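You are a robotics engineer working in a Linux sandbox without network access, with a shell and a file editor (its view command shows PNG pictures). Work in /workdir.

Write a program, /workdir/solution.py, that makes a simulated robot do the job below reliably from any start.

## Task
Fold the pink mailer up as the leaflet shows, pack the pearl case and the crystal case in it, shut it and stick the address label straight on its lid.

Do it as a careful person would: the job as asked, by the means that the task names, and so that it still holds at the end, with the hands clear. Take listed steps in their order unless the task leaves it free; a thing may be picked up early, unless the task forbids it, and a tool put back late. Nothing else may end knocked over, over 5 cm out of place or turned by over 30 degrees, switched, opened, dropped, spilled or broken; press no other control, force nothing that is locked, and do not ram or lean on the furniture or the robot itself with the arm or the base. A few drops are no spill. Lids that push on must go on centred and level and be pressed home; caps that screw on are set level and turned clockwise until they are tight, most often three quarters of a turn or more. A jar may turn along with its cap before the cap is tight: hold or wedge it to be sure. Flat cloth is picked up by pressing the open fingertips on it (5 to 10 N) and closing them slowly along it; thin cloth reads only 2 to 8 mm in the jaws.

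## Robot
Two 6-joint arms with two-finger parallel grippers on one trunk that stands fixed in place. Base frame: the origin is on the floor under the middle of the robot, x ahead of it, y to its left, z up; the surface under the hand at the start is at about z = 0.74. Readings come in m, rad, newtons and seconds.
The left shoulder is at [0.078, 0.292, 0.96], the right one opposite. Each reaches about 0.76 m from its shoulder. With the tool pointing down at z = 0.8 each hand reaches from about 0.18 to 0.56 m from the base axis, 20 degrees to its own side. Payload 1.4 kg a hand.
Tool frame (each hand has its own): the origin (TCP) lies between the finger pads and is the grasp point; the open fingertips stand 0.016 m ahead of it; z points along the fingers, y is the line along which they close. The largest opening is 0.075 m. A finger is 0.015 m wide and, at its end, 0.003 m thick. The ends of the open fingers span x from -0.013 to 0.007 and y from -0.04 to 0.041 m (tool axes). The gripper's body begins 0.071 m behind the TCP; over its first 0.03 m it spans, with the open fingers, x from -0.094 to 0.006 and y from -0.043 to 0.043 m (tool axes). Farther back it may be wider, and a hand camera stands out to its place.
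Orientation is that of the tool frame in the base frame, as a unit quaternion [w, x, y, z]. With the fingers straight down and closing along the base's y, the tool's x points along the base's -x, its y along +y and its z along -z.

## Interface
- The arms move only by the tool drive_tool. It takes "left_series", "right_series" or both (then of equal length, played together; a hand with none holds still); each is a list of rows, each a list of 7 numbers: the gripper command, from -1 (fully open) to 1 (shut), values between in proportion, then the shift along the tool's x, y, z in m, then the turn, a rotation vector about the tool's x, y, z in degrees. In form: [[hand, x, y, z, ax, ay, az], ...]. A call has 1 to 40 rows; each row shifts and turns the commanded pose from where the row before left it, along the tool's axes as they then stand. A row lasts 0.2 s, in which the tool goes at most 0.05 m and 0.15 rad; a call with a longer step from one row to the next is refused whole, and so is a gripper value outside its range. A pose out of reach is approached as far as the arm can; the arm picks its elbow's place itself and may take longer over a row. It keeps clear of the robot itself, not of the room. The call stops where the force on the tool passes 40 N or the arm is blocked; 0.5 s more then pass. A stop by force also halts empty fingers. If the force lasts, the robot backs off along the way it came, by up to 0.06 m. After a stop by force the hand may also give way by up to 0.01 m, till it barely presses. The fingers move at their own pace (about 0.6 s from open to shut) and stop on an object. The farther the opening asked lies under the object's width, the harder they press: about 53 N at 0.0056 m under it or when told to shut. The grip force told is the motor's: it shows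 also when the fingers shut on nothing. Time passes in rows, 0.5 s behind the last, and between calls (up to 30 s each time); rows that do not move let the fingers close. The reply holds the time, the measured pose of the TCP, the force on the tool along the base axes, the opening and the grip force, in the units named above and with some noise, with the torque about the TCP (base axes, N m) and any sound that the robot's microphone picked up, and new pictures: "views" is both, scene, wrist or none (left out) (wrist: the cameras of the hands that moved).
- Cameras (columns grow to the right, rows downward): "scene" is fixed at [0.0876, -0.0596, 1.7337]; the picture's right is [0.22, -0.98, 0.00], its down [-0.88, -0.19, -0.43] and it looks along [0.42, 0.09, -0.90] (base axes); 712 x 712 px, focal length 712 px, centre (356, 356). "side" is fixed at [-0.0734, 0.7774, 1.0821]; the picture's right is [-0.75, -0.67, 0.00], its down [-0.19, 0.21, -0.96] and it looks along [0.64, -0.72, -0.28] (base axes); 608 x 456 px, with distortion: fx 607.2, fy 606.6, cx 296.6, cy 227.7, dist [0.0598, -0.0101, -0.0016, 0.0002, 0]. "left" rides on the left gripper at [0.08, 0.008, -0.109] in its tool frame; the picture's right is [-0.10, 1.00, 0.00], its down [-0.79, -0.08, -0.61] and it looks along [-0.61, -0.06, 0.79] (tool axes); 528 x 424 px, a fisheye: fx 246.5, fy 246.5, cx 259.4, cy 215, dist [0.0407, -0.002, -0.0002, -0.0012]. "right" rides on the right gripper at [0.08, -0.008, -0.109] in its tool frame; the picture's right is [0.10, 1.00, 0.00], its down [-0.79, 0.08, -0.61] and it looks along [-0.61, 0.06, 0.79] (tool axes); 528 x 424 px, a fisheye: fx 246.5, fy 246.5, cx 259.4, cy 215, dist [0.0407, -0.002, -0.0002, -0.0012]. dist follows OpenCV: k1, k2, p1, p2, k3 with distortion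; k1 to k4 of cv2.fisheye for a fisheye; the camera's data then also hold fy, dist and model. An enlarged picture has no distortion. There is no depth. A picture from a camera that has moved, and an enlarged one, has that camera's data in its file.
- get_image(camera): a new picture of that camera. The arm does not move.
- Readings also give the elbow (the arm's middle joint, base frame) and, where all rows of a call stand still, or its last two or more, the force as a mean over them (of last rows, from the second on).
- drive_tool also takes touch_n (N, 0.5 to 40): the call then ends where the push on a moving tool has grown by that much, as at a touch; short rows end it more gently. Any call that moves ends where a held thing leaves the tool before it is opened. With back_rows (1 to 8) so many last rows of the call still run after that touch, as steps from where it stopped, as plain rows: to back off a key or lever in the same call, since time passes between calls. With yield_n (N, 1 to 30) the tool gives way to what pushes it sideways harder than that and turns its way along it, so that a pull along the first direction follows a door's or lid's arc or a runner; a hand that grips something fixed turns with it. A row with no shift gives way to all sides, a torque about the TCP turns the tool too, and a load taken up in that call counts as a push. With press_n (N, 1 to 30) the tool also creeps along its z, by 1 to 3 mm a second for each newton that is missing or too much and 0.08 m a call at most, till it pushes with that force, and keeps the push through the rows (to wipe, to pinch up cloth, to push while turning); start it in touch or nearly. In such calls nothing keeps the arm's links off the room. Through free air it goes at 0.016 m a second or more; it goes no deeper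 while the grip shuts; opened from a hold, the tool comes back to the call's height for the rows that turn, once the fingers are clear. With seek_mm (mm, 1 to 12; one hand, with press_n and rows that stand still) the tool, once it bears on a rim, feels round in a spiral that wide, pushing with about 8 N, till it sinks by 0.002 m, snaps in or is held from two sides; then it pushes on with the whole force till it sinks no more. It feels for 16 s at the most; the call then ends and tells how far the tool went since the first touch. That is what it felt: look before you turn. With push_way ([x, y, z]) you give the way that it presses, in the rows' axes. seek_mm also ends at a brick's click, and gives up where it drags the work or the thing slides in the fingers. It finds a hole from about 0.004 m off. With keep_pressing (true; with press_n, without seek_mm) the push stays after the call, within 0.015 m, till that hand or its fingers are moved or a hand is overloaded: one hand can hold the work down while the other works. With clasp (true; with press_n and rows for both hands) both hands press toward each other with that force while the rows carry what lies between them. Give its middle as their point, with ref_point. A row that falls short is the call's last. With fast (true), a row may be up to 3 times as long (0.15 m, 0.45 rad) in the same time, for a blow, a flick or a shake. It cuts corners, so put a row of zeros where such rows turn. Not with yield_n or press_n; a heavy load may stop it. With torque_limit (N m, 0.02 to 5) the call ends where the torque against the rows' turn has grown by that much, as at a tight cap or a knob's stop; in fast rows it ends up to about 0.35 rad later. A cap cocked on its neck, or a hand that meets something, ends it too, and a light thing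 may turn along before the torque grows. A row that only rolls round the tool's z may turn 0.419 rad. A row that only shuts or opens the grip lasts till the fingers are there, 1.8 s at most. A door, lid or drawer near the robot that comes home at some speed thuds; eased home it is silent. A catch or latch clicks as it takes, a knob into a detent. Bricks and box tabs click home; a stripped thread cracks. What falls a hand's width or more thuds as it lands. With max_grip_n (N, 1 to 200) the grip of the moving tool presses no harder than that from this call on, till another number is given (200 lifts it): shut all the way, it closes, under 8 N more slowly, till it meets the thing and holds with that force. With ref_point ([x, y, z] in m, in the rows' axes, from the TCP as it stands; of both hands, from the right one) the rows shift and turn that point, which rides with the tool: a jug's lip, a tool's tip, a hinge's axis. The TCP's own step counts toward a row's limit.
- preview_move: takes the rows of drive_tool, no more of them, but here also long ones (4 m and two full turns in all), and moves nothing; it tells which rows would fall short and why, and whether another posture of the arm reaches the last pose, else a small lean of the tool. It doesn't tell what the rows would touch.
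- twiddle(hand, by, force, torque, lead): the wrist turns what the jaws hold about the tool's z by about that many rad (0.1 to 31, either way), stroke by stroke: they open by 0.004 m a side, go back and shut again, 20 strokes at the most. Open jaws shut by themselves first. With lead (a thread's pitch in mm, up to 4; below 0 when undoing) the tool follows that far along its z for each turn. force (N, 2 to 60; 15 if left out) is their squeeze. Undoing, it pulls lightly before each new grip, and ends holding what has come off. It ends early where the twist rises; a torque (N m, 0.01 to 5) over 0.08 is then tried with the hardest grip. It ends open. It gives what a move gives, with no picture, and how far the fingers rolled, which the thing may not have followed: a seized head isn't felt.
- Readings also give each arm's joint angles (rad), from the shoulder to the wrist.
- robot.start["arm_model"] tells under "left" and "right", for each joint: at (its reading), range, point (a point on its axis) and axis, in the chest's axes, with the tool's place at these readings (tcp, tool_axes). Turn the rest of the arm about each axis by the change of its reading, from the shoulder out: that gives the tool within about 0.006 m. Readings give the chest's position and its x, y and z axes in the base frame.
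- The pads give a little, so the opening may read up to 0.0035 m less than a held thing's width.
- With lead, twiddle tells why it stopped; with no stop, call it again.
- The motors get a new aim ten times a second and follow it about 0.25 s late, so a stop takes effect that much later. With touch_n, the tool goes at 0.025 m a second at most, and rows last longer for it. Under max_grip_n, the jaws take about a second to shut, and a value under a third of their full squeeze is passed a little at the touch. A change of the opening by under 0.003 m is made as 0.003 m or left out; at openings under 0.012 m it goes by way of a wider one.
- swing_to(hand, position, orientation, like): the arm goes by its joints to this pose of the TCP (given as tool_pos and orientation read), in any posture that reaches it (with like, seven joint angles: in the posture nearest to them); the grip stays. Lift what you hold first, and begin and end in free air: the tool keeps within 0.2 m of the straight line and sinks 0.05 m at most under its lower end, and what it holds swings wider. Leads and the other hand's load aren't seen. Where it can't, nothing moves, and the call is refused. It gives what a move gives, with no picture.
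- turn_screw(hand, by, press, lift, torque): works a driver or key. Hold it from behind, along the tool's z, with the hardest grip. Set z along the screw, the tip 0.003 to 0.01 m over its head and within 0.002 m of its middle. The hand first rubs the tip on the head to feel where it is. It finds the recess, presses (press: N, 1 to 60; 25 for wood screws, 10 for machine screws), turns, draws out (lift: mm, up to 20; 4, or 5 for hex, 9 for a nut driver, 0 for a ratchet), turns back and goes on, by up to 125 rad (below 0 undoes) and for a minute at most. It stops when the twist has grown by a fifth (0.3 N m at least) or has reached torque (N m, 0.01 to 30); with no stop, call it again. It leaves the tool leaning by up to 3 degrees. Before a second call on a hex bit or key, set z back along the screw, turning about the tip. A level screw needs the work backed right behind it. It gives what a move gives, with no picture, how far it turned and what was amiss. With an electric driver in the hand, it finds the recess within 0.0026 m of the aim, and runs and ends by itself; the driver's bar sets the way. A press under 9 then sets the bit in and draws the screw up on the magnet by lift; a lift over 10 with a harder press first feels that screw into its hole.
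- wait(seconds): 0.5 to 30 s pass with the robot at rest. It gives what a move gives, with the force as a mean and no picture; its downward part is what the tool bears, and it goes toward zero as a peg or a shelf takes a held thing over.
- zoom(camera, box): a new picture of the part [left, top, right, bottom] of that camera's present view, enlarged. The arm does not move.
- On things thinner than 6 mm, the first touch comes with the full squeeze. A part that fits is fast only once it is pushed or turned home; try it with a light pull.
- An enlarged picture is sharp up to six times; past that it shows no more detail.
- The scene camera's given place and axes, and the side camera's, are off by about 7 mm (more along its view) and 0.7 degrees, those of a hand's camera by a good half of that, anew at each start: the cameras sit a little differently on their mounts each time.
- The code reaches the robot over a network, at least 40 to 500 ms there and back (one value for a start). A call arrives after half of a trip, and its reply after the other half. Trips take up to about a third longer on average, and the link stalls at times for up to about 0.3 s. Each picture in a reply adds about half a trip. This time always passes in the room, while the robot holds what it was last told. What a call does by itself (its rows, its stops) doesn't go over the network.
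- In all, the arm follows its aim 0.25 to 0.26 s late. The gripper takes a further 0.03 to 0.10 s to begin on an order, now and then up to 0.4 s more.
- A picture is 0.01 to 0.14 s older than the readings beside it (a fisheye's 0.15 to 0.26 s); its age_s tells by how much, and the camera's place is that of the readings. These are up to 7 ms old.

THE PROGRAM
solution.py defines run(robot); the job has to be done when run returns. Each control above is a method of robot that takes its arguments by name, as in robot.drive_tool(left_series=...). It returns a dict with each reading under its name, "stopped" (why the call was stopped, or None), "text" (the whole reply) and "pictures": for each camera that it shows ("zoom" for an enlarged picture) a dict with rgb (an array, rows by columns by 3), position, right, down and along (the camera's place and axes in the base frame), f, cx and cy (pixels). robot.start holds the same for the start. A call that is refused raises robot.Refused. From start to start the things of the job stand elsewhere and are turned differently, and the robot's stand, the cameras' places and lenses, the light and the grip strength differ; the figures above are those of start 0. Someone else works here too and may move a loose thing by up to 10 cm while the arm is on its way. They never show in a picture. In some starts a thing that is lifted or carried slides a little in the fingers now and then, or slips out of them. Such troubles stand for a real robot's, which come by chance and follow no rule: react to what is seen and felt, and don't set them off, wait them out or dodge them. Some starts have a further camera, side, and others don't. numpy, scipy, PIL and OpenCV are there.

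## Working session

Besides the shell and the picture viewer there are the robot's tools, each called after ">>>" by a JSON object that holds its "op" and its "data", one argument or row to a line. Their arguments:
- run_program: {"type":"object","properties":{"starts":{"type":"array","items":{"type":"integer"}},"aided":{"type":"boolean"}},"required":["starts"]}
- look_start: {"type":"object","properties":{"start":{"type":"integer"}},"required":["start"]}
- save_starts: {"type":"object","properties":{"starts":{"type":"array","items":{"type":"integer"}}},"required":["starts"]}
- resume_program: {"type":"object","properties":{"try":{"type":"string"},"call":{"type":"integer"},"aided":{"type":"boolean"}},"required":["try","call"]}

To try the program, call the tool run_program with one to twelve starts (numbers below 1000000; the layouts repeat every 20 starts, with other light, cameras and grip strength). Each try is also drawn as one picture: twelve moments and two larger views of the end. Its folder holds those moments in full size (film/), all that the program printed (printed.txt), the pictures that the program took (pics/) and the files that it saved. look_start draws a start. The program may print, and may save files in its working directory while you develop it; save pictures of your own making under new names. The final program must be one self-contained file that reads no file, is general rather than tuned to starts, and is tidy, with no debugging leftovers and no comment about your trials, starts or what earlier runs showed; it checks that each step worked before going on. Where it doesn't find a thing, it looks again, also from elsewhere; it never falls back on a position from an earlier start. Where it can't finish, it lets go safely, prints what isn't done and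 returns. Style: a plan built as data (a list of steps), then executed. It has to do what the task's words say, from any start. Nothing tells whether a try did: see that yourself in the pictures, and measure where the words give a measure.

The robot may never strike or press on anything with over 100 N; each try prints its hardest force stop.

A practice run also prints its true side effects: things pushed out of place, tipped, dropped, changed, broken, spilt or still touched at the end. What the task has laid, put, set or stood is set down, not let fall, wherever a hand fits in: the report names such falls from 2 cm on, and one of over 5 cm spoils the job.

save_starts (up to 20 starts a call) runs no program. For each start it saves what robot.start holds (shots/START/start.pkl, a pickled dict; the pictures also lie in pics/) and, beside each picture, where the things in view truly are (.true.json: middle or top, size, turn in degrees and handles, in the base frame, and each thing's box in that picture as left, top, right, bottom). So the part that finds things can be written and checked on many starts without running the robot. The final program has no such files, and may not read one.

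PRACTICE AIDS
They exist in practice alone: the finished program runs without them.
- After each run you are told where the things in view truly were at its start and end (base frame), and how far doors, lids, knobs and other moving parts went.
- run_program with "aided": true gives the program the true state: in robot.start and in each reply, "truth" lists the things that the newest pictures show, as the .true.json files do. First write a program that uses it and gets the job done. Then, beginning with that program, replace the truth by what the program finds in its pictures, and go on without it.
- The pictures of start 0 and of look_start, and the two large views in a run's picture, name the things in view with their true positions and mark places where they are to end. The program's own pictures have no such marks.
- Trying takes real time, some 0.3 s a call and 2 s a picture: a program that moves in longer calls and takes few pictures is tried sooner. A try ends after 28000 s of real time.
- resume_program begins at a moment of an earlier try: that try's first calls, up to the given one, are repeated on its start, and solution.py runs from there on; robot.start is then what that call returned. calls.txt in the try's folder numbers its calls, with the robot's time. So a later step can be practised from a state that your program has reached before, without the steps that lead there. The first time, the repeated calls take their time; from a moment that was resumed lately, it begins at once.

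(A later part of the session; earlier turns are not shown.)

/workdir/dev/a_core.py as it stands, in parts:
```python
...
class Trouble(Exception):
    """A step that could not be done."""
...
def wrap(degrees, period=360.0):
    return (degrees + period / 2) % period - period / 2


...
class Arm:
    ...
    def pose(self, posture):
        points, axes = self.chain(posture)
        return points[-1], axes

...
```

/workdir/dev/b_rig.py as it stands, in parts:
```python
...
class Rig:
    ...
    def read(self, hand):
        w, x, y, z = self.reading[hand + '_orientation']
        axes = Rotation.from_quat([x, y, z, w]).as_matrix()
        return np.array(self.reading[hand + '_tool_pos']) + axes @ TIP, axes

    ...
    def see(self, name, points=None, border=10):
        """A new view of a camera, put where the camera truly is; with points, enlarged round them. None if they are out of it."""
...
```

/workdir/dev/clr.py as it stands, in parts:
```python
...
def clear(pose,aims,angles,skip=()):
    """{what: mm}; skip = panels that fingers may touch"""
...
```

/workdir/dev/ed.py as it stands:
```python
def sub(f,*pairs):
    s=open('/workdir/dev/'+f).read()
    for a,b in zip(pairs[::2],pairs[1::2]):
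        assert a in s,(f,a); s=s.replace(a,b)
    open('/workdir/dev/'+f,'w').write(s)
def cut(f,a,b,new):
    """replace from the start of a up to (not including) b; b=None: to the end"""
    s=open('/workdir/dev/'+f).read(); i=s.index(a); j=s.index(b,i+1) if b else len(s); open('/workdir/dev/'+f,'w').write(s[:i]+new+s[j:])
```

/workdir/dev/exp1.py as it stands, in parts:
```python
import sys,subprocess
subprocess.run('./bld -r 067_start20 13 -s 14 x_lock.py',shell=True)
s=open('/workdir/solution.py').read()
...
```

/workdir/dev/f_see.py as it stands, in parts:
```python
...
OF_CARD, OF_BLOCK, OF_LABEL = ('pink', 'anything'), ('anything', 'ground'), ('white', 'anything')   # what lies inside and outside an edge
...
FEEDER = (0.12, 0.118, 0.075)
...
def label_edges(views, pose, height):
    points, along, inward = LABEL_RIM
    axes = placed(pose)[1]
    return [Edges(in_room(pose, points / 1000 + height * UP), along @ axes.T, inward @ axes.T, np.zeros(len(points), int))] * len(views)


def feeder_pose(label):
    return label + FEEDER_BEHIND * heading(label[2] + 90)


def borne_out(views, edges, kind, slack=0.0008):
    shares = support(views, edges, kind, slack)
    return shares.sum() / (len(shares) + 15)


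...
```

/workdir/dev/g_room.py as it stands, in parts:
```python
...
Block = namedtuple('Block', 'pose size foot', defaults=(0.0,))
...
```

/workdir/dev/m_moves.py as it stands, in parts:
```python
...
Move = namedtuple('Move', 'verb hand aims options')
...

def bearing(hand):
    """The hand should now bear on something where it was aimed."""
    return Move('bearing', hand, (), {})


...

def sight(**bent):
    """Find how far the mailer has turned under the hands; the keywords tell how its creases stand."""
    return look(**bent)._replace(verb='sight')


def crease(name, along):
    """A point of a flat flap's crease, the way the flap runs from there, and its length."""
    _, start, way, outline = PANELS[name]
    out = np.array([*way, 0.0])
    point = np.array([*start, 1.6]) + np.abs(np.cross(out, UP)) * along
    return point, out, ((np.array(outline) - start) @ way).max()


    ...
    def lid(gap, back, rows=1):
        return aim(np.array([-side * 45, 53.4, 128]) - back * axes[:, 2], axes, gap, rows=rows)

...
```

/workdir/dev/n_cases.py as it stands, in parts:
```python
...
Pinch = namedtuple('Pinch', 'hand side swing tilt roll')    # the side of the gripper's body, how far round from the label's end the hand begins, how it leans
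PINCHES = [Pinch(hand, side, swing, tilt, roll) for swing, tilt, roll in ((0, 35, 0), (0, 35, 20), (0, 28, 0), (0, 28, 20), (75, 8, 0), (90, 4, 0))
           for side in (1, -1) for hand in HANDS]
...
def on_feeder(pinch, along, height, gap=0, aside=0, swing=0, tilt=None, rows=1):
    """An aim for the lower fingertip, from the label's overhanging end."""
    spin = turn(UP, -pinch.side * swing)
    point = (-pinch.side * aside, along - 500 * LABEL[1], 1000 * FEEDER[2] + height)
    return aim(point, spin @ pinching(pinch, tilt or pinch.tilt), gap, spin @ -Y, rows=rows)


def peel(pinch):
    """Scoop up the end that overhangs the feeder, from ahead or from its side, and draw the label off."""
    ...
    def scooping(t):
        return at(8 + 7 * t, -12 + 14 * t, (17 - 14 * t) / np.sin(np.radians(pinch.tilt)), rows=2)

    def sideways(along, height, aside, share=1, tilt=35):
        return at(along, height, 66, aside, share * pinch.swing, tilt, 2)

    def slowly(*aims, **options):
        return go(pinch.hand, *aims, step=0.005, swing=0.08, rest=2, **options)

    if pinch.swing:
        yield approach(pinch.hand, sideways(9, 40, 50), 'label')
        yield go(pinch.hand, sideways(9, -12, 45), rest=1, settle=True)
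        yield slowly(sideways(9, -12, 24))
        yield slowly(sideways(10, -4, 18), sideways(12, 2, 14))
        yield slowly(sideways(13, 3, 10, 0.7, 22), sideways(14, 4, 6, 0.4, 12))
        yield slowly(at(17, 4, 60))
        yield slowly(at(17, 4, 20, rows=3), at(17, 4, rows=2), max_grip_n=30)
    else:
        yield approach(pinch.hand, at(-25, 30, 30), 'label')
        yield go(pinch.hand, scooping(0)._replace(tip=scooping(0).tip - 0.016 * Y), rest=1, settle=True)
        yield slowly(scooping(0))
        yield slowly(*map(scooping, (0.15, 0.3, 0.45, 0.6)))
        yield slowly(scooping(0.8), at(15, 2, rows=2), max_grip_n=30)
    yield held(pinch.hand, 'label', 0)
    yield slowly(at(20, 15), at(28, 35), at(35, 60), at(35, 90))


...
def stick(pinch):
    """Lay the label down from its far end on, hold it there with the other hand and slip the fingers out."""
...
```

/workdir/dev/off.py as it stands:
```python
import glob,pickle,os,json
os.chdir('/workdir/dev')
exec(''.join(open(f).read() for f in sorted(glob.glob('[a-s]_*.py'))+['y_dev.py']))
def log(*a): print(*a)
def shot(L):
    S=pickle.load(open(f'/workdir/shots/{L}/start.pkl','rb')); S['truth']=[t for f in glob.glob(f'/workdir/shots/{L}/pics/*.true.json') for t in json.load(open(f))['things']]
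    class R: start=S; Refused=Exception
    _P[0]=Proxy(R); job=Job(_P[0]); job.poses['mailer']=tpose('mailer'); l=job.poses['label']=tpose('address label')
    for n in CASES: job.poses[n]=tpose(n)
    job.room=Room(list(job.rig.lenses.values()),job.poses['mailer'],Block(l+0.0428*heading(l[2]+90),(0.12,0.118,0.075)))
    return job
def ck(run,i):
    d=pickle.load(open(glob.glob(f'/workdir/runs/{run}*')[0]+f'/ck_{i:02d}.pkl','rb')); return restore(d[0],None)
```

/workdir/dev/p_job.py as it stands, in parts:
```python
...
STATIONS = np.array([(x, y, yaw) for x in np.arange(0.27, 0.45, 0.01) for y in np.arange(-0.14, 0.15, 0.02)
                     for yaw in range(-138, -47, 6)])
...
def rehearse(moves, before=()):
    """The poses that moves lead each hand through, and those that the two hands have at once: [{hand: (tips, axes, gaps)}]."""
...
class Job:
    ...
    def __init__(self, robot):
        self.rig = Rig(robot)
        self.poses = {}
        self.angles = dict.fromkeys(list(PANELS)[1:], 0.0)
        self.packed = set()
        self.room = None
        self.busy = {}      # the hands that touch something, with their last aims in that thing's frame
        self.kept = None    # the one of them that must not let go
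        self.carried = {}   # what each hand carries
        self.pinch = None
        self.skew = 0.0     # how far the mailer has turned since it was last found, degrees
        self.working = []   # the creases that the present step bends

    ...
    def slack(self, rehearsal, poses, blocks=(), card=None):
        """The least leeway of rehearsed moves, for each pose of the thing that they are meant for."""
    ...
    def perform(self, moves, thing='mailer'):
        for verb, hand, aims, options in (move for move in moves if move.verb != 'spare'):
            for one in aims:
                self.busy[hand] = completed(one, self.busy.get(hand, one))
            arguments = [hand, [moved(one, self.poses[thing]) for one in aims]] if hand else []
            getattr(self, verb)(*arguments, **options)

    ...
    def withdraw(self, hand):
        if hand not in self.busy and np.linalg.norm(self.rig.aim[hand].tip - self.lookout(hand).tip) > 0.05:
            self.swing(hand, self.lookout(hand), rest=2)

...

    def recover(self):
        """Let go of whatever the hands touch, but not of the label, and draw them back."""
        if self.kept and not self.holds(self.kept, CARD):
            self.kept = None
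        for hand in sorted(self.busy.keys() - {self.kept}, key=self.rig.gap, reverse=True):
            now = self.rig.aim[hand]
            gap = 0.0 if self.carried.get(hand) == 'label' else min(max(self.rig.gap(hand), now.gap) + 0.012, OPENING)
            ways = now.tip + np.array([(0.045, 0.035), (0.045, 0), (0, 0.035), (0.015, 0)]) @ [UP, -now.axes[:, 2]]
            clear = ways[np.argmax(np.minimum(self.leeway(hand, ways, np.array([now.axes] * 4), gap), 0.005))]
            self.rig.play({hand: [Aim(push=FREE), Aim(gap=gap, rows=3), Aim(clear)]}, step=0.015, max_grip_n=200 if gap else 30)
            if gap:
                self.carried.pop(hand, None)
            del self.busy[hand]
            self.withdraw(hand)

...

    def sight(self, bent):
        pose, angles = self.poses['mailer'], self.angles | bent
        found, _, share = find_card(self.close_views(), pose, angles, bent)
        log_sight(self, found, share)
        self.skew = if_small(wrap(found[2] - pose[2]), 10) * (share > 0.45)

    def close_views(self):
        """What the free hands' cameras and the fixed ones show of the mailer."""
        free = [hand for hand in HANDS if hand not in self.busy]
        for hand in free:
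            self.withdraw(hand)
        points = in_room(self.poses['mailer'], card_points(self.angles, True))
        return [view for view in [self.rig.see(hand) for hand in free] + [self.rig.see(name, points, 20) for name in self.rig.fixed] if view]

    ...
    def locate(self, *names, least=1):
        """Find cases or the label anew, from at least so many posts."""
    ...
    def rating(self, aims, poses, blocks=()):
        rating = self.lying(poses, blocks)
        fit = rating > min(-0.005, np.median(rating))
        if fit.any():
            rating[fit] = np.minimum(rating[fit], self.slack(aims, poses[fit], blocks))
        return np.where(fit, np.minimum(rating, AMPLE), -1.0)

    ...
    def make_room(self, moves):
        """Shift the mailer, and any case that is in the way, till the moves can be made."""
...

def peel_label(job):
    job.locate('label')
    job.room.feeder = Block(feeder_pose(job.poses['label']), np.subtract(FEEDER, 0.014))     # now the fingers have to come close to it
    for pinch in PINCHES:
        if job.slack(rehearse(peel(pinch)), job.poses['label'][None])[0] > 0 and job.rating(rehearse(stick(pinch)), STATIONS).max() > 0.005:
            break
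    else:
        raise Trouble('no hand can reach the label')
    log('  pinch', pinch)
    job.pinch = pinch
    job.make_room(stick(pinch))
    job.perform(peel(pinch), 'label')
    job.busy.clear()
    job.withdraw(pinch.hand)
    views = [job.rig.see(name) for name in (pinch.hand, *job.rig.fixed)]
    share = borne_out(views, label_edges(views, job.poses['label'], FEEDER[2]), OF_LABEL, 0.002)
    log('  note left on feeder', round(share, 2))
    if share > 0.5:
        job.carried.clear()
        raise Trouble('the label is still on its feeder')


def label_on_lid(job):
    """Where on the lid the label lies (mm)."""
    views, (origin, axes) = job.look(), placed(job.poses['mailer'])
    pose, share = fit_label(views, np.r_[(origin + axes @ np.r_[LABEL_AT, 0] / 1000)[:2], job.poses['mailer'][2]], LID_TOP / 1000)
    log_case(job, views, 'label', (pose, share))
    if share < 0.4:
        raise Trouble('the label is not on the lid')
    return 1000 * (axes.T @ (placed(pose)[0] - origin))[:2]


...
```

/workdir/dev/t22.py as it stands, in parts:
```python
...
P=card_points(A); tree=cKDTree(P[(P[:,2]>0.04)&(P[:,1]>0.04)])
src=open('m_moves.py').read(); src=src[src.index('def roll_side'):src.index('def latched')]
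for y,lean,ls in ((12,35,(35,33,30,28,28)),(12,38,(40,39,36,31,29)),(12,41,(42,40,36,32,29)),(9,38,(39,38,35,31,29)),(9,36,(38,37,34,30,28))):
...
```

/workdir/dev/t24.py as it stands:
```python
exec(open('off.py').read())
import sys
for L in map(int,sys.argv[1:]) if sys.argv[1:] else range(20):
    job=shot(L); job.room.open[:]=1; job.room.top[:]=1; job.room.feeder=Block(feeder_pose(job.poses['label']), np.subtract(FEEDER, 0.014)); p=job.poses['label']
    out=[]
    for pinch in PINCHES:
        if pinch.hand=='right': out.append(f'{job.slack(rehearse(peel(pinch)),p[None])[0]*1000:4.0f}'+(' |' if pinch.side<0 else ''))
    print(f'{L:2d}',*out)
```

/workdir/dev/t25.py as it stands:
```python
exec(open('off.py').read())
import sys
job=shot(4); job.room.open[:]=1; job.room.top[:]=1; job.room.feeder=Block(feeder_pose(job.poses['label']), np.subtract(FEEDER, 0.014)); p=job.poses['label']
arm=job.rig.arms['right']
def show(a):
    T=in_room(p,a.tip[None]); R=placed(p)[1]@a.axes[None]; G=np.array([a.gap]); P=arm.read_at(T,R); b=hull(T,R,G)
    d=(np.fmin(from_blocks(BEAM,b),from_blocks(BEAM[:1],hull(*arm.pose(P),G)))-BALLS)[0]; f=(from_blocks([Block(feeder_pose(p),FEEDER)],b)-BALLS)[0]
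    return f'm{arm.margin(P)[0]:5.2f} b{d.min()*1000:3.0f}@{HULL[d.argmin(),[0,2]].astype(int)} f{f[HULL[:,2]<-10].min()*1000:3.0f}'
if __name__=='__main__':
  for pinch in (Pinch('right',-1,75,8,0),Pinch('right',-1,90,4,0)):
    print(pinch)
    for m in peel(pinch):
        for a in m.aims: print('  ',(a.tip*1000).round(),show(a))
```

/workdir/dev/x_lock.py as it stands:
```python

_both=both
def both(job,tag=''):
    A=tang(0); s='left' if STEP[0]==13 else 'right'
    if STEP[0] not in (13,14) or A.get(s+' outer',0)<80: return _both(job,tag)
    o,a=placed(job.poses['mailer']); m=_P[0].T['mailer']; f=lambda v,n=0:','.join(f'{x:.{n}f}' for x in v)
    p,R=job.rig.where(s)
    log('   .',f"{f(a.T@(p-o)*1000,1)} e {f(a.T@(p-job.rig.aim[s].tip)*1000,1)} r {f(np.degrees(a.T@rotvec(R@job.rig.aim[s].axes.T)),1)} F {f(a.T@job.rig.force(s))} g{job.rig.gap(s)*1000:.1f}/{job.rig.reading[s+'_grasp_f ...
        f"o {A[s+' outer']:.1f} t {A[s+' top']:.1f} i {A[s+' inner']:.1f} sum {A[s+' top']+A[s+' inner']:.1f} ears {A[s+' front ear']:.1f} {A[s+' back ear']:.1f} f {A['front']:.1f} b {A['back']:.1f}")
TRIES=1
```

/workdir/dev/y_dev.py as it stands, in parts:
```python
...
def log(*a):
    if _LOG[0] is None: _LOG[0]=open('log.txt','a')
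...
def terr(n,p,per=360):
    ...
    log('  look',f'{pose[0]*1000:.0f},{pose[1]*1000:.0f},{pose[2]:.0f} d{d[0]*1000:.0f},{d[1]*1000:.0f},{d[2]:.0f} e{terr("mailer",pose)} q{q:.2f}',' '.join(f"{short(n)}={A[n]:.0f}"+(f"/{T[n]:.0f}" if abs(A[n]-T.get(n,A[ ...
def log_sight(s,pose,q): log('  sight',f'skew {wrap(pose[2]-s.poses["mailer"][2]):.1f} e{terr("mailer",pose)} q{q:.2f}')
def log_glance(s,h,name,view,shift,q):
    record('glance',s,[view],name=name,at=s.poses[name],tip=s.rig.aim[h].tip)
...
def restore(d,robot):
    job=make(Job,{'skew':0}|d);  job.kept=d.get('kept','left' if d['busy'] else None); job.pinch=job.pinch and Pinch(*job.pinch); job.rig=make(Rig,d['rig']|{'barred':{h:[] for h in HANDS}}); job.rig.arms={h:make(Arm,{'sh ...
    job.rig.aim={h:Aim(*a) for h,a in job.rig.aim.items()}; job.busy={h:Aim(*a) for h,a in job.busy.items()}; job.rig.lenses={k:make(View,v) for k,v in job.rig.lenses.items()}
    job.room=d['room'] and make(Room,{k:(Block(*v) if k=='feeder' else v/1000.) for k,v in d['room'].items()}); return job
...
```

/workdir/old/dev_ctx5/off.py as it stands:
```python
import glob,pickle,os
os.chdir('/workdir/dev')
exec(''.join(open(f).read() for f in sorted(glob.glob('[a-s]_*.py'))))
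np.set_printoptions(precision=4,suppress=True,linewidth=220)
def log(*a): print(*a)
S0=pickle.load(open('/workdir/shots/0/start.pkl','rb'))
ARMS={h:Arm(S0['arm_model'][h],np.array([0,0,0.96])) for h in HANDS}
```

```bash
cd /workdir/dev; python3 - <<'E'
import sys; sys.path.insert(0,'/workdir/dev')
from ed import *
cut('m_moves.py','def sight(**bent):','def crease(name, along):','')
cut('p_job.py','    def sight(self, bent):','    def close_views(self):','')
sub('p_job.py',"        self.skew = 0.0     # how far the mailer has turned since it was last found, degrees\n","")
sub('y_dev.py',"""def log_sight(s,pose,q): log('  sight',f'skew {wrap(pose[2]-s.poses["mailer"][2]):.1f} e{terr("mailer",pose)} q{q:.2f}')\n""","","{'skew':0}|d","d")
sub('x_lock.py','TRIES=1\n','')
E
cat ed.py; grep -n "sight\|skew" *.py | head; python3 t25.py; cat g_room.py; grep -n "FEEDER\|LABEL" f_see.py e_card.py c_flat.py | head -20
```

```text
def sub(f,*pairs):
    s=open('/workdir/dev/'+f).read()
    for a,b in zip(pairs[::2],pairs[1::2]):
        assert a in s,(f,a); s=s.replace(a,b)
    open('/workdir/dev/'+f,'w').write(s)
def cut(f,a,b,new):
    """replace from the start of a up to (not including) b; b=None: to the end"""
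    s=open('/workdir/dev/'+f).read(); i=s.index(a); j=s.index(b,i+1) if b else len(s); open('/workdir/dev/'+f,'w').write(s[:i]+new+s[j:])
d_cal.py:34:def sight_nails(rig, hand):
d_cal.py:47:def sight_blank(rig, hand, pose):
d_cal.py:56:def solve_calibration(rig, sights, nails, pose, doubt):
d_cal.py:57:    """Fit the arms' errors, the cameras' mounts and the blank's pose to the sights. Returns the pose and each misfit."""
d_cal.py:58:    columns = {h: [np.array(c) for c in zip(*(sight[1:] for sight in sights if sight[0] == h))] for h in HANDS}
d_cal.py:82:    return unpack(fit.x), np.linalg.norm(fit.fun[:6 * len(sights)].reshape(-1, 6)[:, :3], axis=1) * 0.0007
d_cal.py:96:        sights, nails = [], {h: [] for h in HANDS}
d_cal.py:103:                sights.append(sight_blank(rig, hand, pose))
d_cal.py:105:                    nails[hand] += sight_nails(rig, hand)
d_cal.py:107:        sights = [sight for sight in sights if sight]
Pinch(hand='right', side=-1, swing=75, tilt=8, roll=0)
   [ 24. -24. 134.] m 0.38 b 32@[ -2 -48] f 53
   [ 19. -24.  82.] m 0.62 b 24@[ -3 -98] f  2
   [ -2. -24.  82.] m 0.66 b 21@[ -3 -98] f -0
   [ -8. -23.  90.] m 0.64 b 17@[  85 -134] f  8
   [-12. -21.  96.] m 0.62 b 13@[  85 -134] f 14
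   [-14.  -8.  90.] m 0.51 b-11@[  85 -134] f 18
   [-10.   2.  86.] m 0.48 b 10@[ -4 -76] f 22
   [-0.  7. 83.] m 0.44 b 10@[ -4 -76] f 23
   [ -0. -13.  80.] m 0.38 b 10@[ -4 -76] f 23
   [  0. -23.  79.] m 0.35 b  9@[-84 -93] f 22
   [  0. -20.  90.] m 0.39 b 18@[ -4 -76] f 32
   [  0. -12. 110.] m 0.47 b 36@[ -2 -48] f 51
   [  0.  -5. 135.] m 0.56 b 50@[ -3 -98] f 76
   [  0.  -5. 165.] m 0.48 b 50@[ -3 -98] f106
Pinch(hand='right', side=-1, swing=90, tilt=4, roll=0)
   [ 23. -31. 134.] m 0.29 b 35@[ 1 -4] f 52
   [ 18. -31.  82.] m 0.52 b 27@[  85 -134] f  0
   [ -3. -31.  82.] m 0.57 b 27@[  85 -134] f -0
   [ -9. -30.  90.] m 0.54 b 28@[  1 -24] f  8
   [-13. -28.  96.] m 0.53 b 30@[  1 -24] f 14
   [-17. -13.  90.] m 0.55 b-14@[  85 -134] f 18
   [-13.   0.  86.] m 0.49 b 12@[ -4 -76] f 21
   [-0.  7. 81.] m 0.49 b 16@[ -4 -76] f 23
   [ -0. -13.  80.] m 0.43 b 16@[ -4 -76] f 23
   [  0. -23.  79.] m 0.40 b 15@[-84 -93] f 22
   [  0. -20.  90.] m 0.44 b 23@[ -4 -76] f 32
   [  0. -12. 110.] m 0.52 b 40@[ -2 -48] f 52
   [  0.  -5. 135.] m 0.58 b 56@[  1 -24] f 77
   [  0.  -5. 165.] m 0.44 b 57@[ -3 -98] f107


# ---------------------------------------------------------------- the room that the hands have

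Block = namedtuple('Block', 'pose size foot', defaults=(0.0,))
BEAM = [Block((0.085, 0, 0), (0.17, 0.86, 0.085), 0.06), Block((0.0, 0, 0), (0.18, 0.3, 0.6))] + [
    Block((0.078, y, 0), (0.09, 0.1, 0.15), 0.14) for y in (-0.292, 0.292)]
HULL = np.array(  # balls that fill the hand: x, y, z from the fingertips' middle, radius (mm), and which finger they ride on
    [(85, 0, -134, 20, 0), (40, 0, -138, 9, 0), (-43, 0, -125, 30, 0), (-43, 0, -190, 34, 0)]
    + [(x, side * 35, z, 15, 0) for side in (-1, 1) for x, z in ((-3, -98), (-44, -98), (-84, -93))]
    + [(x, side * y, z, r, side) for side in (-1, 1) for x, y, z, r in (
        (1, 1, -4, 5), (1, 3, -24, 7), (-20, 3, -24, 6), (-2, 7, -48, 11), (-44, 7, -52, 10), (-4, 14, -76, 15), (-82, 14, -78, 16))], float)
BALLS = HULL[:, 3] / 1000
FINGERTIPS = HULL[:, 2] > -10
LEAN_BACK = 0.4     # how far things that stand on the table give way per m of height; the leaflet leans back by more


def hull(tips, axes, gaps):
    """The middles of the hand's balls."""
    local = HULL[:, :3] / 1000 + np.asarray(gaps)[..., None, None] / 2 * HULL[:, 4:] * Y
    return tips[..., None, :] + local @ np.swapaxes(axes, -1, -2)


def apart(arms, poses):
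    """How far the two hands and wrists are from each other at these poses: {hand: (tips, axes, gaps)}."""
    balls = []
    for hand, (tips, axes, gaps) in poses.items():
        (_, _, joint, wrist, _), _ = arms[hand].chain(arms[hand].posture(tips, axes))
        motor = unit(np.cross(wrist - joint, np.cross(UP, wrist - arms[hand].foot)))
        balls.append(np.concatenate([hull(tips, axes, gaps), np.stack([joint, wrist, wrist + 0.07 * motor], -2)], -2))
    radii = np.r_[BALLS, 0.038, 0.036, 0.036]
    gaps = np.linalg.norm(balls[0][..., None, :] - balls[1][..., None, :, :], axis=-1) - radii[:, None] - radii
    return np.nan_to_num(gaps, nan=1.0).min((-1, -2))


def from_blocks(blocks, points):
    """How far points are from the nearest of these upright blocks; negative inside."""
    least = np.full(points.shape[:-1], 1.0)
    for pose, size, foot in blocks:
        origin, axes = placed(pose)
        out = np.abs((points - origin) @ axes - (foot + size[2] / 2) * UP) - np.array(size) / 2
        least = np.minimum(least, np.linalg.norm(np.maximum(out, 0), axis=-1) + np.minimum(out.max(-1), 0))
    return least


def depth_in(mask):
    """How far each cell of the map lies inside the mask; negative outside."""
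    return (distance_transform_edt(mask) - distance_transform_edt(~mask)) * CELL


def on_map(chart, points):
    return map_coordinates(chart, np.moveaxis(points[..., :2] - GRID[0, 0, :2], -1, 0) / CELL, order=1, mode='nearest')


def disc(radius):
    return cv2.getStructuringElement(cv2.MORPH_ELLIPSE, (2 * int(radius / CELL) + 1,) * 2)


class Room:
    """A map of the bare table top, and the things on it that must not be touched."""

    def __init__(self, views, mailer, feeder):
        self.feeder = feeder
        bare = np.any([view.from_above(view.colours.wood) > 0.5 for view in views], 0).astype(np.uint8)
        bare = cv2.morphologyEx(bare, cv2.MORPH_OPEN, disc(0.005))
        corners = (in_room(mailer, np.c_[OUTLINE, 0 * OUTLINE[:, 0]]) - GRID[0, 0])[:, 1::-1] / CELL
        blank = cv2.fillPoly(np.zeros_like(bare), [corners.round().astype(np.int32)], 1)
        _, parts = cv2.connectedComponents(bare | cv2.dilate(blank, disc(0.005)) | (from_blocks([feeder], GRID) < 0.02))
        top = cv2.morphologyEx((parts == parts[blank > 0][0]).astype(np.uint8), cv2.MORPH_CLOSE, disc(0.045)) > 0
        self.top = depth_in(top)
        self.open = depth_in(top | (GRID[..., 0] < 0.3))

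    def clearance(self, points):
        """How far points are from the feeder, from the robot's body and from whatever else stands on the table."""
        return np.minimum(from_blocks(BEAM + [self.feeder], points), on_map(self.open, points) + LEAN_BACK * (points[..., 2] - TABLE))
f_see.py:50:OF_CARD, OF_BLOCK, OF_LABEL = ('pink', 'anything'), ('anything', 'ground'), ('white', 'anything')   # what lies inside and outside an edge
f_see.py:86:            free = view.sample(view.colours.white if kind == OF_LABEL else view.colours.ground, pixels).max(1) > 0.5
f_see.py:295:LABEL = (0.06, 0.08)
f_see.py:296:FEEDER = (0.12, 0.118, 0.075)
f_see.py:297:FEEDER_BEHIND = 0.0428      # from the label's middle to the feeder's, along the label's y
f_see.py:298:LABEL_RIM = border(np.array([(-500, -500), (500, -500), (500, 500), (-500, 500)]) * LABEL, 3.0)
f_see.py:317:    points, along, inward = LABEL_RIM
f_see.py:323:    return label + FEEDER_BEHIND * heading(label[2] + 90)
f_see.py:389:def fit_label(views, pose, height=FEEDER[2]):
f_see.py:390:    return fit_outline(views, lambda pose: label_edges(views, pose, height), OF_LABEL, pose)
f_see.py:395:    spots = summits(density(views, 'white', FEEDER[2], 0.06) * density(views, 'dark', FEEDER[2], 0.15), 5)
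f_see.py:397:    rated = [(pose + spin * UP, share, borne_out(views, block_edges(views, feeder_pose(pose + spin * UP), FEEDER), OF_BLOCK, 0.002))
```

```bash
cd /workdir/dev; cat > t26.py <<'E'
__name__='x'
exec(open('t25.py').read())
pinch=Pinch('right',-1,75,8,0)
for sw in (90,75,60,50,40,30,20,10,0):
    print(sw,*[f"{t}: "+show(on_feeder(pinch,13,3,66,14*sw/75,sw,t)).replace(' ','')[5:].split('@')[0].ljust(5) for t in (35,28,22,16,12,8,4)])
E
python3 t26.py
```

```text
90 35: b31   28: b24   22: b10   16: b-3   12: b-11  8: b-13  4: b-14 
75 35: b13   28: b-3   22: b-13  16: b-12  12: b-11  8: b-9   4: b-8  
60 35: b-15  28: b-19  22: b-13  16: b-8   12: b-4   8: b-0   4: b4   
50 35: b-26  28: b-17  22: b-10  16: b-2   12: b3    8: b9    4: b14  
40 35: b-24  28: b-13  22: b-3   16: b6    12: b13   8: b17   4: b20  
30 35: b-19  28: b-7   22: b-1   16: b5    12: b9    8: b13   4: b18  
20 35: b-18  28: b-12  22: b-6   16: b1    12: b6    8: b10   4: b15  
10 35: b-23  28: b-16  22: b-9   16: b-2   12: b3    8: b8    4: b13  
0 35: b-25  28: b-18  22: b-11  16: b-4   12: b1    8: b6    4: b12  
```

```bash
cd /workdir/dev; cat > t26.py <<'E'
__name__='x'
exec(open('t25.py').read())
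for roll in (-12,12):
  print('roll',roll)
  for sw in (90,75,60,50,40,30,20,10,0):
    pinch=Pinch('right',-1,75,8,roll*min(sw/50,1))
    print(sw,*[f"{t}: "+show(on_feeder(pinch,13,3,66,14*sw/75,sw,t)).replace(' ','')[5:].split('@')[0].ljust(5) for t in (35,28,22,16,12,8,4)])
E
python3 t26.py
```

```text
roll -12
90 35: b22   28: b15   22: b3    16: b-9   12: b-17  8: b-25  4: b-33 
75 35: b-3   28: b-16  22: b-28  16: b-37  12: b-36  8: b-35  4: b-34 
60 35: b-36  28: b-39  22: b-34  16: b-29  12: b-26  8: b-23  4: b-20 
50 35: b-41  28: b-34  22: b-27  16: b-21  12: b-16  8: b-12  4: b-7  
40 35: b-33  28: b-23  22: b-15  16: b-6   12: b-0   8: b6    4: b11  
30 35: b-23  28: b-12  22: b-7   16: b-1   12: b4    8: b8    4: b12  
20 35: b-21  28: b-15  22: b-9   16: b-2   12: b3    8: b8    4: b13  
10 35: b-23  28: b-17  22: b-10  16: b-3   12: b2    8: b7    4: b12  
0 35: b-25  28: b-18  22: b-11  16: b-4   12: b1    8: b6    4: b12  
roll 12
90 35: b32   28: b32   22: b31   16: b22   12: b18   8: b17   4: b16  
75 35: b34   28: b23   22: b17   16: b17   12: b18   8: b20   4: b21  
60 35: b11   28: b7    22: b12   16: b18   12: b22   8: b26   4: b30  
50 35: b-3   28: b4    22: b12   16: b21   12: b27   8: b32   4: b36  
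40 35: b-12  28: b0    22: b11   16: b18   12: b22   8: b25   4: b29  
30 35: b-13  28: b-1   22: b4    16: b10   12: b14   8: b18   4: b23  
20 35: b-15  28: b-9   22: b-3   16: b4    12: b8    8: b13   4: b18  
10 35: b-22  28: b-15  22: b-8   16: b-1   12: b4    8: b9    4: b14  
0 35: b-25  28: b-18  22: b-11  16: b-4   12: b1    8: b6    4: b12  
```

```bash
cd /workdir/dev; python3 - <<'E'
import sys; sys.path.insert(0,'/workdir/dev')
from ed import *
sub('n_cases.py','((0, 35, 0), (0, 35, 20), (0, 28, 0), (0, 28, 20), (75, 8, 0), (90, 4, 0))','((0, 35, 0), (0, 35, 20), (0, 28, 0), (0, 28, 20), (75, 8, 0), (75, 8, 12), (90, 4, 12))',
"""        yield slowly(sideways(9, -12, 24))
""","""        yield slowly(sideways(9, -12, 24))
        yield sticky(pinch.hand)
""","""        yield slowly(scooping(0))
""","""        yield slowly(scooping(0))
        yield sticky(pinch.hand)
""")
sub('m_moves.py','''def bearing(hand):''','''def sticky(hand):
    """From here on the label may stick to this hand's fingers."""
    return Move('sticky', hand, (), {})


def bearing(hand):''')
sub('p_job.py','''    def recover(self):''','''    def sticky(self, hand, _):
        self.carried[hand] = 'label'

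    def recover(self):''')
cut('p_job.py','def peel_label(job):','def label_on_lid(job):','''def choose_pinch(job):
    """The first way to take the label by which it can also be laid on the lid."""
    job.room.feeder = Block(feeder_pose(job.poses['label']), np.subtract(FEEDER, 0.014))     # now the fingers have to come close to it
    for pinch in PINCHES:
        if job.slack(rehearse(peel(pinch)), job.poses['label'][None])[0] > 0 and job.rating(rehearse(stick(pinch)), STATIONS).max() > 0.005:
            log('  pinch', pinch)
            return pinch
    raise Trouble('no hand can reach the label')


def peel_label(job):
    if not job.carried:
        job.locate('label')
        job.pinch = choose_pinch(job)
        job.make_room(stick(job.pinch))
        job.perform(peel(job.pinch), 'label')
        job.busy.clear()
        job.withdraw(job.pinch.hand)
    views = [job.rig.see(name) for name in (job.pinch.hand, *job.rig.fixed)]
    share = borne_out(views, label_edges(views, job.poses['label'], FEEDER[2]), OF_LABEL, 0.002)
    log('  note left on feeder', round(share, 2))
    if share > 0.5:
        job.carried.clear()
        raise Trouble('the label is still on its feeder')


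''')
E
python3 t24.py 2 4 7 10 17; ./bld -r 083_start22 21
```

```text
 2  -33  -33 |  -39  -33 |  -23  -23 |  -30  -22 |    9   10 |    3    5 |    5    5 |
 4  -70  -48 |  -61  -52 |  -49  -41 |  -53  -40 |  -41  -16 |  -18   -4 |  -15    1 |
 7 -150   13 |  -83   13 | -142   13 |  -87    9 | -100 -260 |  -81 -260 |  -77 -260 |
10 -191   -8 |  -58   13 | -157    1 |  -42   13 |  -58   10 |  -14   -8 |   -8  -18 |
17   13   13 |   13   13 |   13   13 |   13   13 |   10   10 |    5    5 |    5  -12 |
resume: try 083_start22 call 734
built 158205
```

```bash
cd /workdir/dev; sed -i "s/for pinch in (Pinch('right',-1,75,8,0),Pinch('right',-1,90,4,0)):/for pinch in (Pinch('right',-1,75,8,12),Pinch('right',-1,90,4,12)):/" t25.py; python3 t25.py
```

```text
Pinch(hand='right', side=-1, swing=75, tilt=8, roll=12)
   [ 24. -24. 134.] m 0.26 b 39@[ 1 -4] f 49
   [ 19. -24.  82.] m 0.48 b 37@[ 1 -4] f -1
   [ -2. -24.  82.] m 0.52 b 35@[ 1 -4] f -4
   [ -8. -23.  90.] m 0.50 b 35@[ 1 -4] f  4
   [-12. -21.  96.] m 0.49 b 34@[  85 -134] f 10
   [-14.  -8.  90.] m 0.68 b 12@[  85 -134] f 14
   [-10.   2.  86.] m 0.63 b 19@[ -4 -76] f 17
   [-0.  7. 83.] m 0.52 b 12@[ -4 -76] f 20
   [ -0. -13.  80.] m 0.46 b 10@[-44 -98] f 20
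   [  0. -23.  79.] m 0.44 b  1@[-84 -93] f 18
   [  0. -20.  90.] m 0.47 b  8@[-84 -93] f 29
   [  0. -12. 110.] m 0.54 b 28@[-84 -93] f 48
   [  0.  -5. 135.] m 0.58 b 52@[-84 -93] f 73
   [  0.  -5. 165.] m 0.44 b 54@[ -3 -98] f103
Pinch(hand='right', side=-1, swing=90, tilt=4, roll=12)
   [ 23. -31. 134.] m 0.20 b 35@[ 1 -4] f 48
   [ 18. -31.  82.] m 0.41 b 32@[ 1 -4] f -4
   [ -3. -31.  82.] m 0.45 b 29@[ 1 -4] f -4
   [ -9. -30.  90.] m 0.43 b 30@[ 1 -4] f  4
   [-13. -28.  96.] m 0.41 b 31@[ 1 -4] f 10
   [-17. -13.  90.] m 0.65 b 12@[  85 -134] f 14
   [-13.   0.  86.] m 0.65 b 22@[ -4 -76] f 16
   [-0.  7. 81.] m 0.57 b 17@[ -4 -76] f 20
   [ -0. -13.  80.] m 0.51 b 16@[-84 -93] f 19
   [  0. -23.  79.] m 0.48 b  6@[-84 -93] f 18
   [  0. -20.  90.] m 0.51 b 14@[-84 -93] f 29
   [  0. -12. 110.] m 0.58 b 33@[-84 -93] f 48
   [  0.  -5. 135.] m 0.54 b 56@[  1 -24] f 73
   [  0.  -5. 165.] m 0.40 b 60@[ -3 -98] f103
```

>>> {"op": "resume_program", "data": {
  "try": "083_start22",
  "call": 734,
  "aided": true
}}

```text
start 22: the program ran to its end; ended at 1564 s after 96 calls; force stops 1, the hardest at 40 N; side effects: sample parcel table box0 was pushed out of place; picture: runs/091_start22/film.png
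truly, at the start (base frame, m): pink mailer middle [0.278, -0.149, 0.741], turned -158.0 degrees; pearl case middle [0.35, 0.066, 0.748], turned -157.0 degrees; pink mailer inside top [0.279, -0.153, 0.742], turned -158.0 degrees; crystal case middle [0.565, 0.102, 0.748], turned -16.0 degrees; address label middle [0.141, -0.522, 0.815], turned -166.0 degrees; pink mailer front wall middle [0.248, -0.076, 0.741], turned to 0.0 degrees (shut 90.0, open 0.0); pink mailer left front ear middle [0.352, -0.034, 0.741], turned to -0.0 degrees (shut 90.0, open 0.0); pink mailer left outer wall middle [0.388, -0.104, 0.741], turned to -0.0 degrees (shut 90.0, open 0.0); pink mailer right front ear middle [0.145, -0.119, 0.741], turned to -0.0 degrees (shut 90.0, open 0.0); pink mailer left wall top middle [0.416, -0.092, 0.741], turned to 0.0 degrees (shut 90.0, open 0.0); pink mailer left inner wall middle [0.444, -0.081, 0.741], turned to 0.0 degrees (shut 90.0, open 0.0); pink mailer back wall middle [0.308, -0.223, 0.741], turned to -0.0 degrees (shut 90.0, open 0.0); pink mailer lid middle [0.337, -0.295, 0.741], turned to -0.0 degrees (shut 90.0, open 0.0); pink mailer right outer wall middle [0.167, -0.194, 0.741], turned to -0.0 degrees (shut 90.0, open 0.0); pink mailer right lid wing middle [0.243, -0.335, 0.741], turned to 0.0 degrees (shut 90.0, open 0.0); pink mailer right back ear middle [0.204, -0.263, 0.741], turned to 0.0 degrees (shut 90.0, open 0.0)
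truly, at the end (base frame, m): pink mailer middle [0.422, 0.007, 0.741], turned -89.0 degrees; address label middle [0.141, -0.522, 0.815], turned -165.0 degrees; pink mailer right wall top middle [0.423, -0.082, 0.796], turned to 82.7 degrees (shut 90.0, open 0.0); pink mailer right outer wall middle [0.423, -0.085, 0.769], turned to 89.5 degrees (shut 90.0, open 0.0); pink mailer right front ear middle [0.393, -0.083, 0.767], turned to 89.5 degrees (shut 90.0, open 0.0); pink mailer left wall top middle [0.421, 0.096, 0.796], turned to 82.7 degrees (shut 90.0, open 0.0); pink mailer right lid wing middle [0.423, -0.075, 0.774], turned to 90.2 degrees (shut 90.0, open 0.0); pink mailer right inner wall middle [0.423, -0.079, 0.77], turned to 96.5 degrees (shut 90.0, open 0.0); pink mailer right back ear middle [0.452, -0.082, 0.767], turned to 89.5 degrees (shut 90.0, open 0.0); pink mailer left front ear middle [0.391, 0.096, 0.767], turned to 89.5 degrees (shut 90.0, open 0.0); pink mailer left outer wall middle [0.421, 0.099, 0.769], turned to 89.5 degrees (shut 90.0, open 0.0); pink mailer left inner wall middle [0.421, 0.093, 0.77], turned to 96.5 degrees (shut 90.0, open 0.0); pink mailer left lid wing middle [0.421, 0.089, 0.774], turned to 89.9 degrees (shut 90.0, open 0.0); pink mailer lid middle [0.423, 0.007, 0.794], turned to 91.5 degrees (shut 90.0, open 0.0); pink mailer front wall middle [0.37, 0.006, 0.768], turned to 89.4 degrees (shut 90.0, open 0.0); pink mailer tuck flap middle [0.372, 0.006, 0.767], turned to 88.0 degrees (shut 90.0, open 0.0)
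truly, parts that move: pink mailer front wall turns from 90 (shut) to 0 (open) degrees: 0 at the start, 0 to 140.3 on the way, 89.4 at the end; pink mailer left front ear turns from 90 (shut) to 0 (open) degrees: -0 at the start, -8.9 to 161.1 on the way, 89.5 at the end; pink mailer left outer wall turns from 90 (shut) to 0 (open) degrees: -0 at the start, -0.2 to 90.5 on the way, 89.5 at the end; pink mailer right front ear turns from 90 (shut) to 0 (open) degrees: -0 at the start, -8.9 to 162 on the way, 89.5 at the end; pink mailer left wall top turns from 90 (shut) to 0 (open) degrees: 0 at the start, -1.2 to 84 on the way, 82.7 at the end; pink mailer left inner wall turns from 90 (shut) to 0 (open) degrees: 0 at the start, -0.1 to 130.3 on the way, 96.5 at the end; pink mailer back wall turns from 90 (shut) to 0 (open) degrees: -0 at the start, -0.3 to 91.4 on the way, 91 at the end; pink mailer lid turns from 90 (shut) to 0 (open) degrees: -0 at the start, -34.1 to 91.5 on the way, 91.5 at the end
```

```bash
cd /workdir/dev; W=220 ./lg 091 | head -70; cat /workdir/runs/091_start22/printed.txt | tail -5; ls /workdir/runs/091_start22/pics | tail -30
```

```text
/workdir/runs/091_start22
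[734] === step 21 peel the label off its feeder cpu 1
[739]   at label n4 e-1,4,-0.5 q0.90
[739]   pinch Pinch(hand='right', side=1, swing=75, tilt=8, roll=0)
[739]   room [  0.356  -0.007 -91.378] -> [  0.4   0.  -90. ] rating 14
[739]   drag mailer 6 of 6 [('left', array([0.34, 0.05, 0.79]), array([-1.,  0.,  0.])), ('right', array([ 0.36, -0.07,  0.8 ]), array([-1.,  0.,  0.]))]
[742]   !! ['the left forearm leant on something, up to 6 N']
[743]   !! ['the left forearm leant on something, up to 4 N']
[750]   look 421,7,-89 d21,7,1 e-1,-0,-0.5 q0.86 tk=95/88 lt=90/83 li=90/96 rt=90/83 ri=90/96
[752]   gR 1.1,2.4,0.0 q0.86
[756]     . r R 495,-272,82 e 1,0,0 F -0.6,-0.2,-0.1 g65  | box -0,1,1 0 t0 b=91 f=89 lfe=90 li=96 lo=90 lt=83 lw=90 l=92 rt=83 rw=90 tk=88
[757]     . r R 500,-292,82 e 1,1,0 F -1.4,2.1,2.7 g65  | box -0,1,1 0 t0 
[758]     . r R 504,-300,96 e 0,2,0 F 0.0,0.7,-1.0 g65  | box -0,1,1 0 t0 
[759]     . r R 528,-295,87 e 1,0,1 F -0.3,-0.2,-0.5 g65  | box -0,1,1 0 t0 
[760]     . r R 531,-284,84 e 2,0,1 F -0.6,0.4,-0.2 g60  | box -0,1,1 0 t0 
[761]     . r R 500,-290,80 e 1,1,1 F -0.3,-0.2,-0.6 g10  | box -0,1,1 0 t0 
[761]   TROUBLE the label is not in the fingers
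[767]   look 421,7,-89 d0,-0,-0 e-1,-0,-0.5 q0.86 tk=95/88 lt=90/83 li=90/96 rt=90/83 ri=90/96
[770]   note left on feeder 0.9
[770]   TROUBLE the label is still on its feeder
[774]   look 421,7,-89 d0,-0,-0 e-1,-0,-0.5 q0.86 tk=95/88 lt=90/83 li=90/96 rt=90/83 ri=90/96
[779]   at label n4 e-0,5,-1.1 q0.91
[779]   pinch Pinch(hand='right', side=1, swing=75, tilt=8, roll=0)
[782]   gR 1.6,1.9,0.0 q0.86
[786]     . r R 495,-272,83 e 0,-0,1 F 0.5,0.7,-0.7 g66  | box -0,1,1 0 t0 rfe=90
[787]     . r R 498,-293,83 e -1,-1,1 F 0.4,-0.3,0.2 g66  | box -0,1,1 0 t0 
[788]     . r R 501,-302,98 e -3,-1,2 F 0.2,0.8,-0.2 g66  | box -0,1,1 0 t0 
[789]     . r R 525,-296,87 e -0,-1,2 F -0.8,-0.4,0.6 g66  | box -0,1,1 0 t0 
[790]     . r R 528,-285,85 e -0,-1,2 F 0.8,-0.3,0.8 g60  | box -0,1,1 0 t0 
[791]     . r R 499,-291,80 e -1,-1,1 F -0.5,-0.3,0.0 g10  | box -0,1,1 0 t0 
[791]   TROUBLE the label is not in the fingers
[797]   look 421,7,-89 d-0,0,0 e-1,-0,-0.5 q0.86 tk=95/88 lt=90/83 li=90/96 rt=90/83 ri=90/96
[800]   note left on feeder 0.9
[800]   TROUBLE the label is still on its feeder
[804]   look 421,7,-89 d-0,0,-0 e-1,-0,-0.5 q0.86 tk=95/88 lt=90/83 li=90/96 rt=90/83 ri=90/96
[809]   at label n4 e-0,4,-1.2 q0.90
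[809]   pinch Pinch(hand='right', side=1, swing=75, tilt=8, roll=0)
[812]   gR 1.3,2.3,0.0 q0.86
[816]     . r R 494,-273,81 e -0,-1,-1 F 0.8,0.6,0.0 g66  | box -0,1,1 0 t0 
[817]     . r R 498,-291,81 e -1,1,-1 F -0.1,1.4,-0.2 g66  | box -0,1,1 0 t0 
[818]     . r R 504,-301,94 e -0,1,-2 F 0.0,0.4,-0.2 g66  | box -0,1,1 0 t0 
[819]     . r R 527,-294,85 e 1,1,-1 F -0.5,-0.8,-0.2 g66  | box -0,1,1 0 t0 
[820]     . r R 528,-284,83 e -1,-0,-1 F 1.1,-0.1,-0.2 g60  | box -0,1,1 0 t0 
[821]     . r R 500,-291,79 e 0,-1,-0 F -0.6,-1.2,0.0 g11  | box -0,1,1 0 t0 
[821]   TROUBLE the label is not in the fingers
[827]   look 421,7,-89 d0,-0,0 e-1,-0,-0.5 q0.87 tk=95/88 lt=90/83 li=90/96 rt=90/83 ri=90/96
[830]   note left on feeder 0.91
[830]   TROUBLE the label is still on its feeder
[830] GIVEN UP
862_right.json
862_right.png
863_zoom.json
863_zoom.png
864_zoom.json
864_zoom.png
866_left.json
866_left.png
867_right.json
867_right.png
868_side.json
868_side.png
869_scene.json
869_scene.png
872_right.json
872_right.png
884_left.json
884_left.png
885_right.json
885_right.png
886_zoom.json
886_zoom.png
887_zoom.json
887_zoom.png
888_right.json
888_right.png
889_side.json
889_side.png
890_scene.json
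890_scene.png
```

View /workdir/runs/091_start22/film.png

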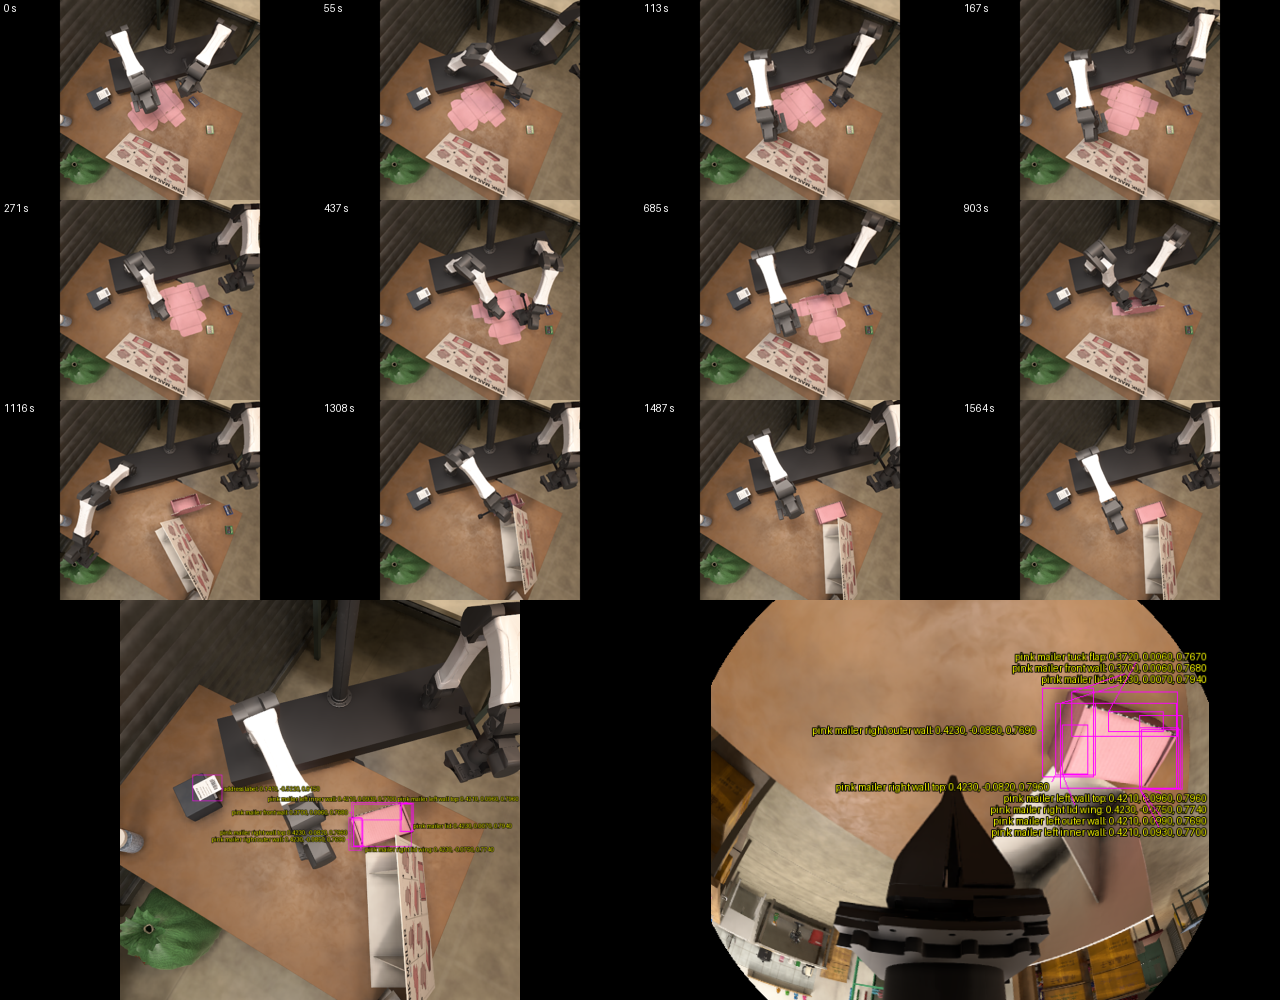

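```bash
cd /workdir/runs; ls 083_start22 091_start22 | head -70; grep -n "TROUBLE\|!!\|=== step" 083_start22/log.txt | cut -c1-200 | tail -40
```

```text
083_start22:
calls.txt
ck_01.pkl
ck_02.pkl
ck_03.pkl
ck_04.pkl
ck_05.pkl
ck_06.pkl
ck_07.pkl
ck_08.pkl
ck_09.pkl
ck_10.pkl
ck_11.pkl
ck_12.pkl
ck_13.pkl
ck_14.pkl
ck_15.pkl
ck_16.pkl
ck_17.pkl
ck_18.pkl
ck_19.pkl
ck_20.pkl
ck_21.pkl
film
film.png
log.txt
looks.pkl
pics
printed.txt
solution.py

091_start22:
calls.txt
film
film.png
log.txt
looks.pkl
pics
printed.txt
solution.py
1:[0] === step 0 measure the arms against the mailer cpu 0
6:[52] === step 1 look round cpu 2
11:[73] === step 2 loosen the left inner wall cpu 8
36:[128] === step 3 loosen the right inner wall cpu 21
51:[167] === step 4 lift the left back ear cpu 30
63:[195] === step 5 fold the left back ear cpu 34
87:[249] === step 6 lift the right back ear cpu 46
92:[256]   !! ['stopped in row 14 (right hand): the force on the tool passed its limit at 40 N (the readings are from after the stop); the commanded pose is now the measured one']
94:[256]   TROUBLE a hand was stopped: stopped in row 14 (right hand): the force on the tool passed its limit at 40 N (the readings are from after the stop); the commanded pose is now the measured one
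96:[263] === step 7 fold the right back ear cpu 47
105:[280] === step 8 lift the front wall cpu 49
114:[297]   TROUBLE the front stands at 4 degrees
124:[316]   TROUBLE the front stands at 7 degrees
134:[337] === step 9 raise the front wall cpu 52
143:[353] === step 10 fold the right front ear cpu 54
155:[372] === step 11 fold the left front ear cpu 55
167:[391] === step 12 lift the back wall cpu 57
180:[414] === step 13 lock the left side wall cpu 59
210:[453]   !! ['heard: click, click']
217:[463] === step 14 lock the right side wall cpu 63
237:[491]   !! ['stopped in row 4 (right hand): the held thing left the tool; the commanded pose is now the measured one']
246:[501]   !! ['heard: click, click']
252:[512] === step 15 pack the crystal case cpu 73
260:[531]   TROUBLE the crystal case is not in the fingers
272:[566]   TROUBLE the crystal case is not in the fingers
287:[605] === step 16 pack the pearl case cpu 87
301:[638] === step 17 fold the right wing cpu 89
312:[660] === step 18 fold the left wing cpu 91
323:[681] === step 19 fold the tuck flap cpu 93
334:[705] === step 20 shut the lid cpu 96
354:[734] === step 21 peel the label off its feeder cpu 99
356:[739]   TROUBLE no hand can reach the label
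359:[750]   TROUBLE no hand can reach the label
362:[761]   TROUBLE no hand can reach the label
365:[772]   TROUBLE no hand can reach the label
368:[783]   TROUBLE no hand can reach the label
371:[794]   TROUBLE no hand can reach the label
```

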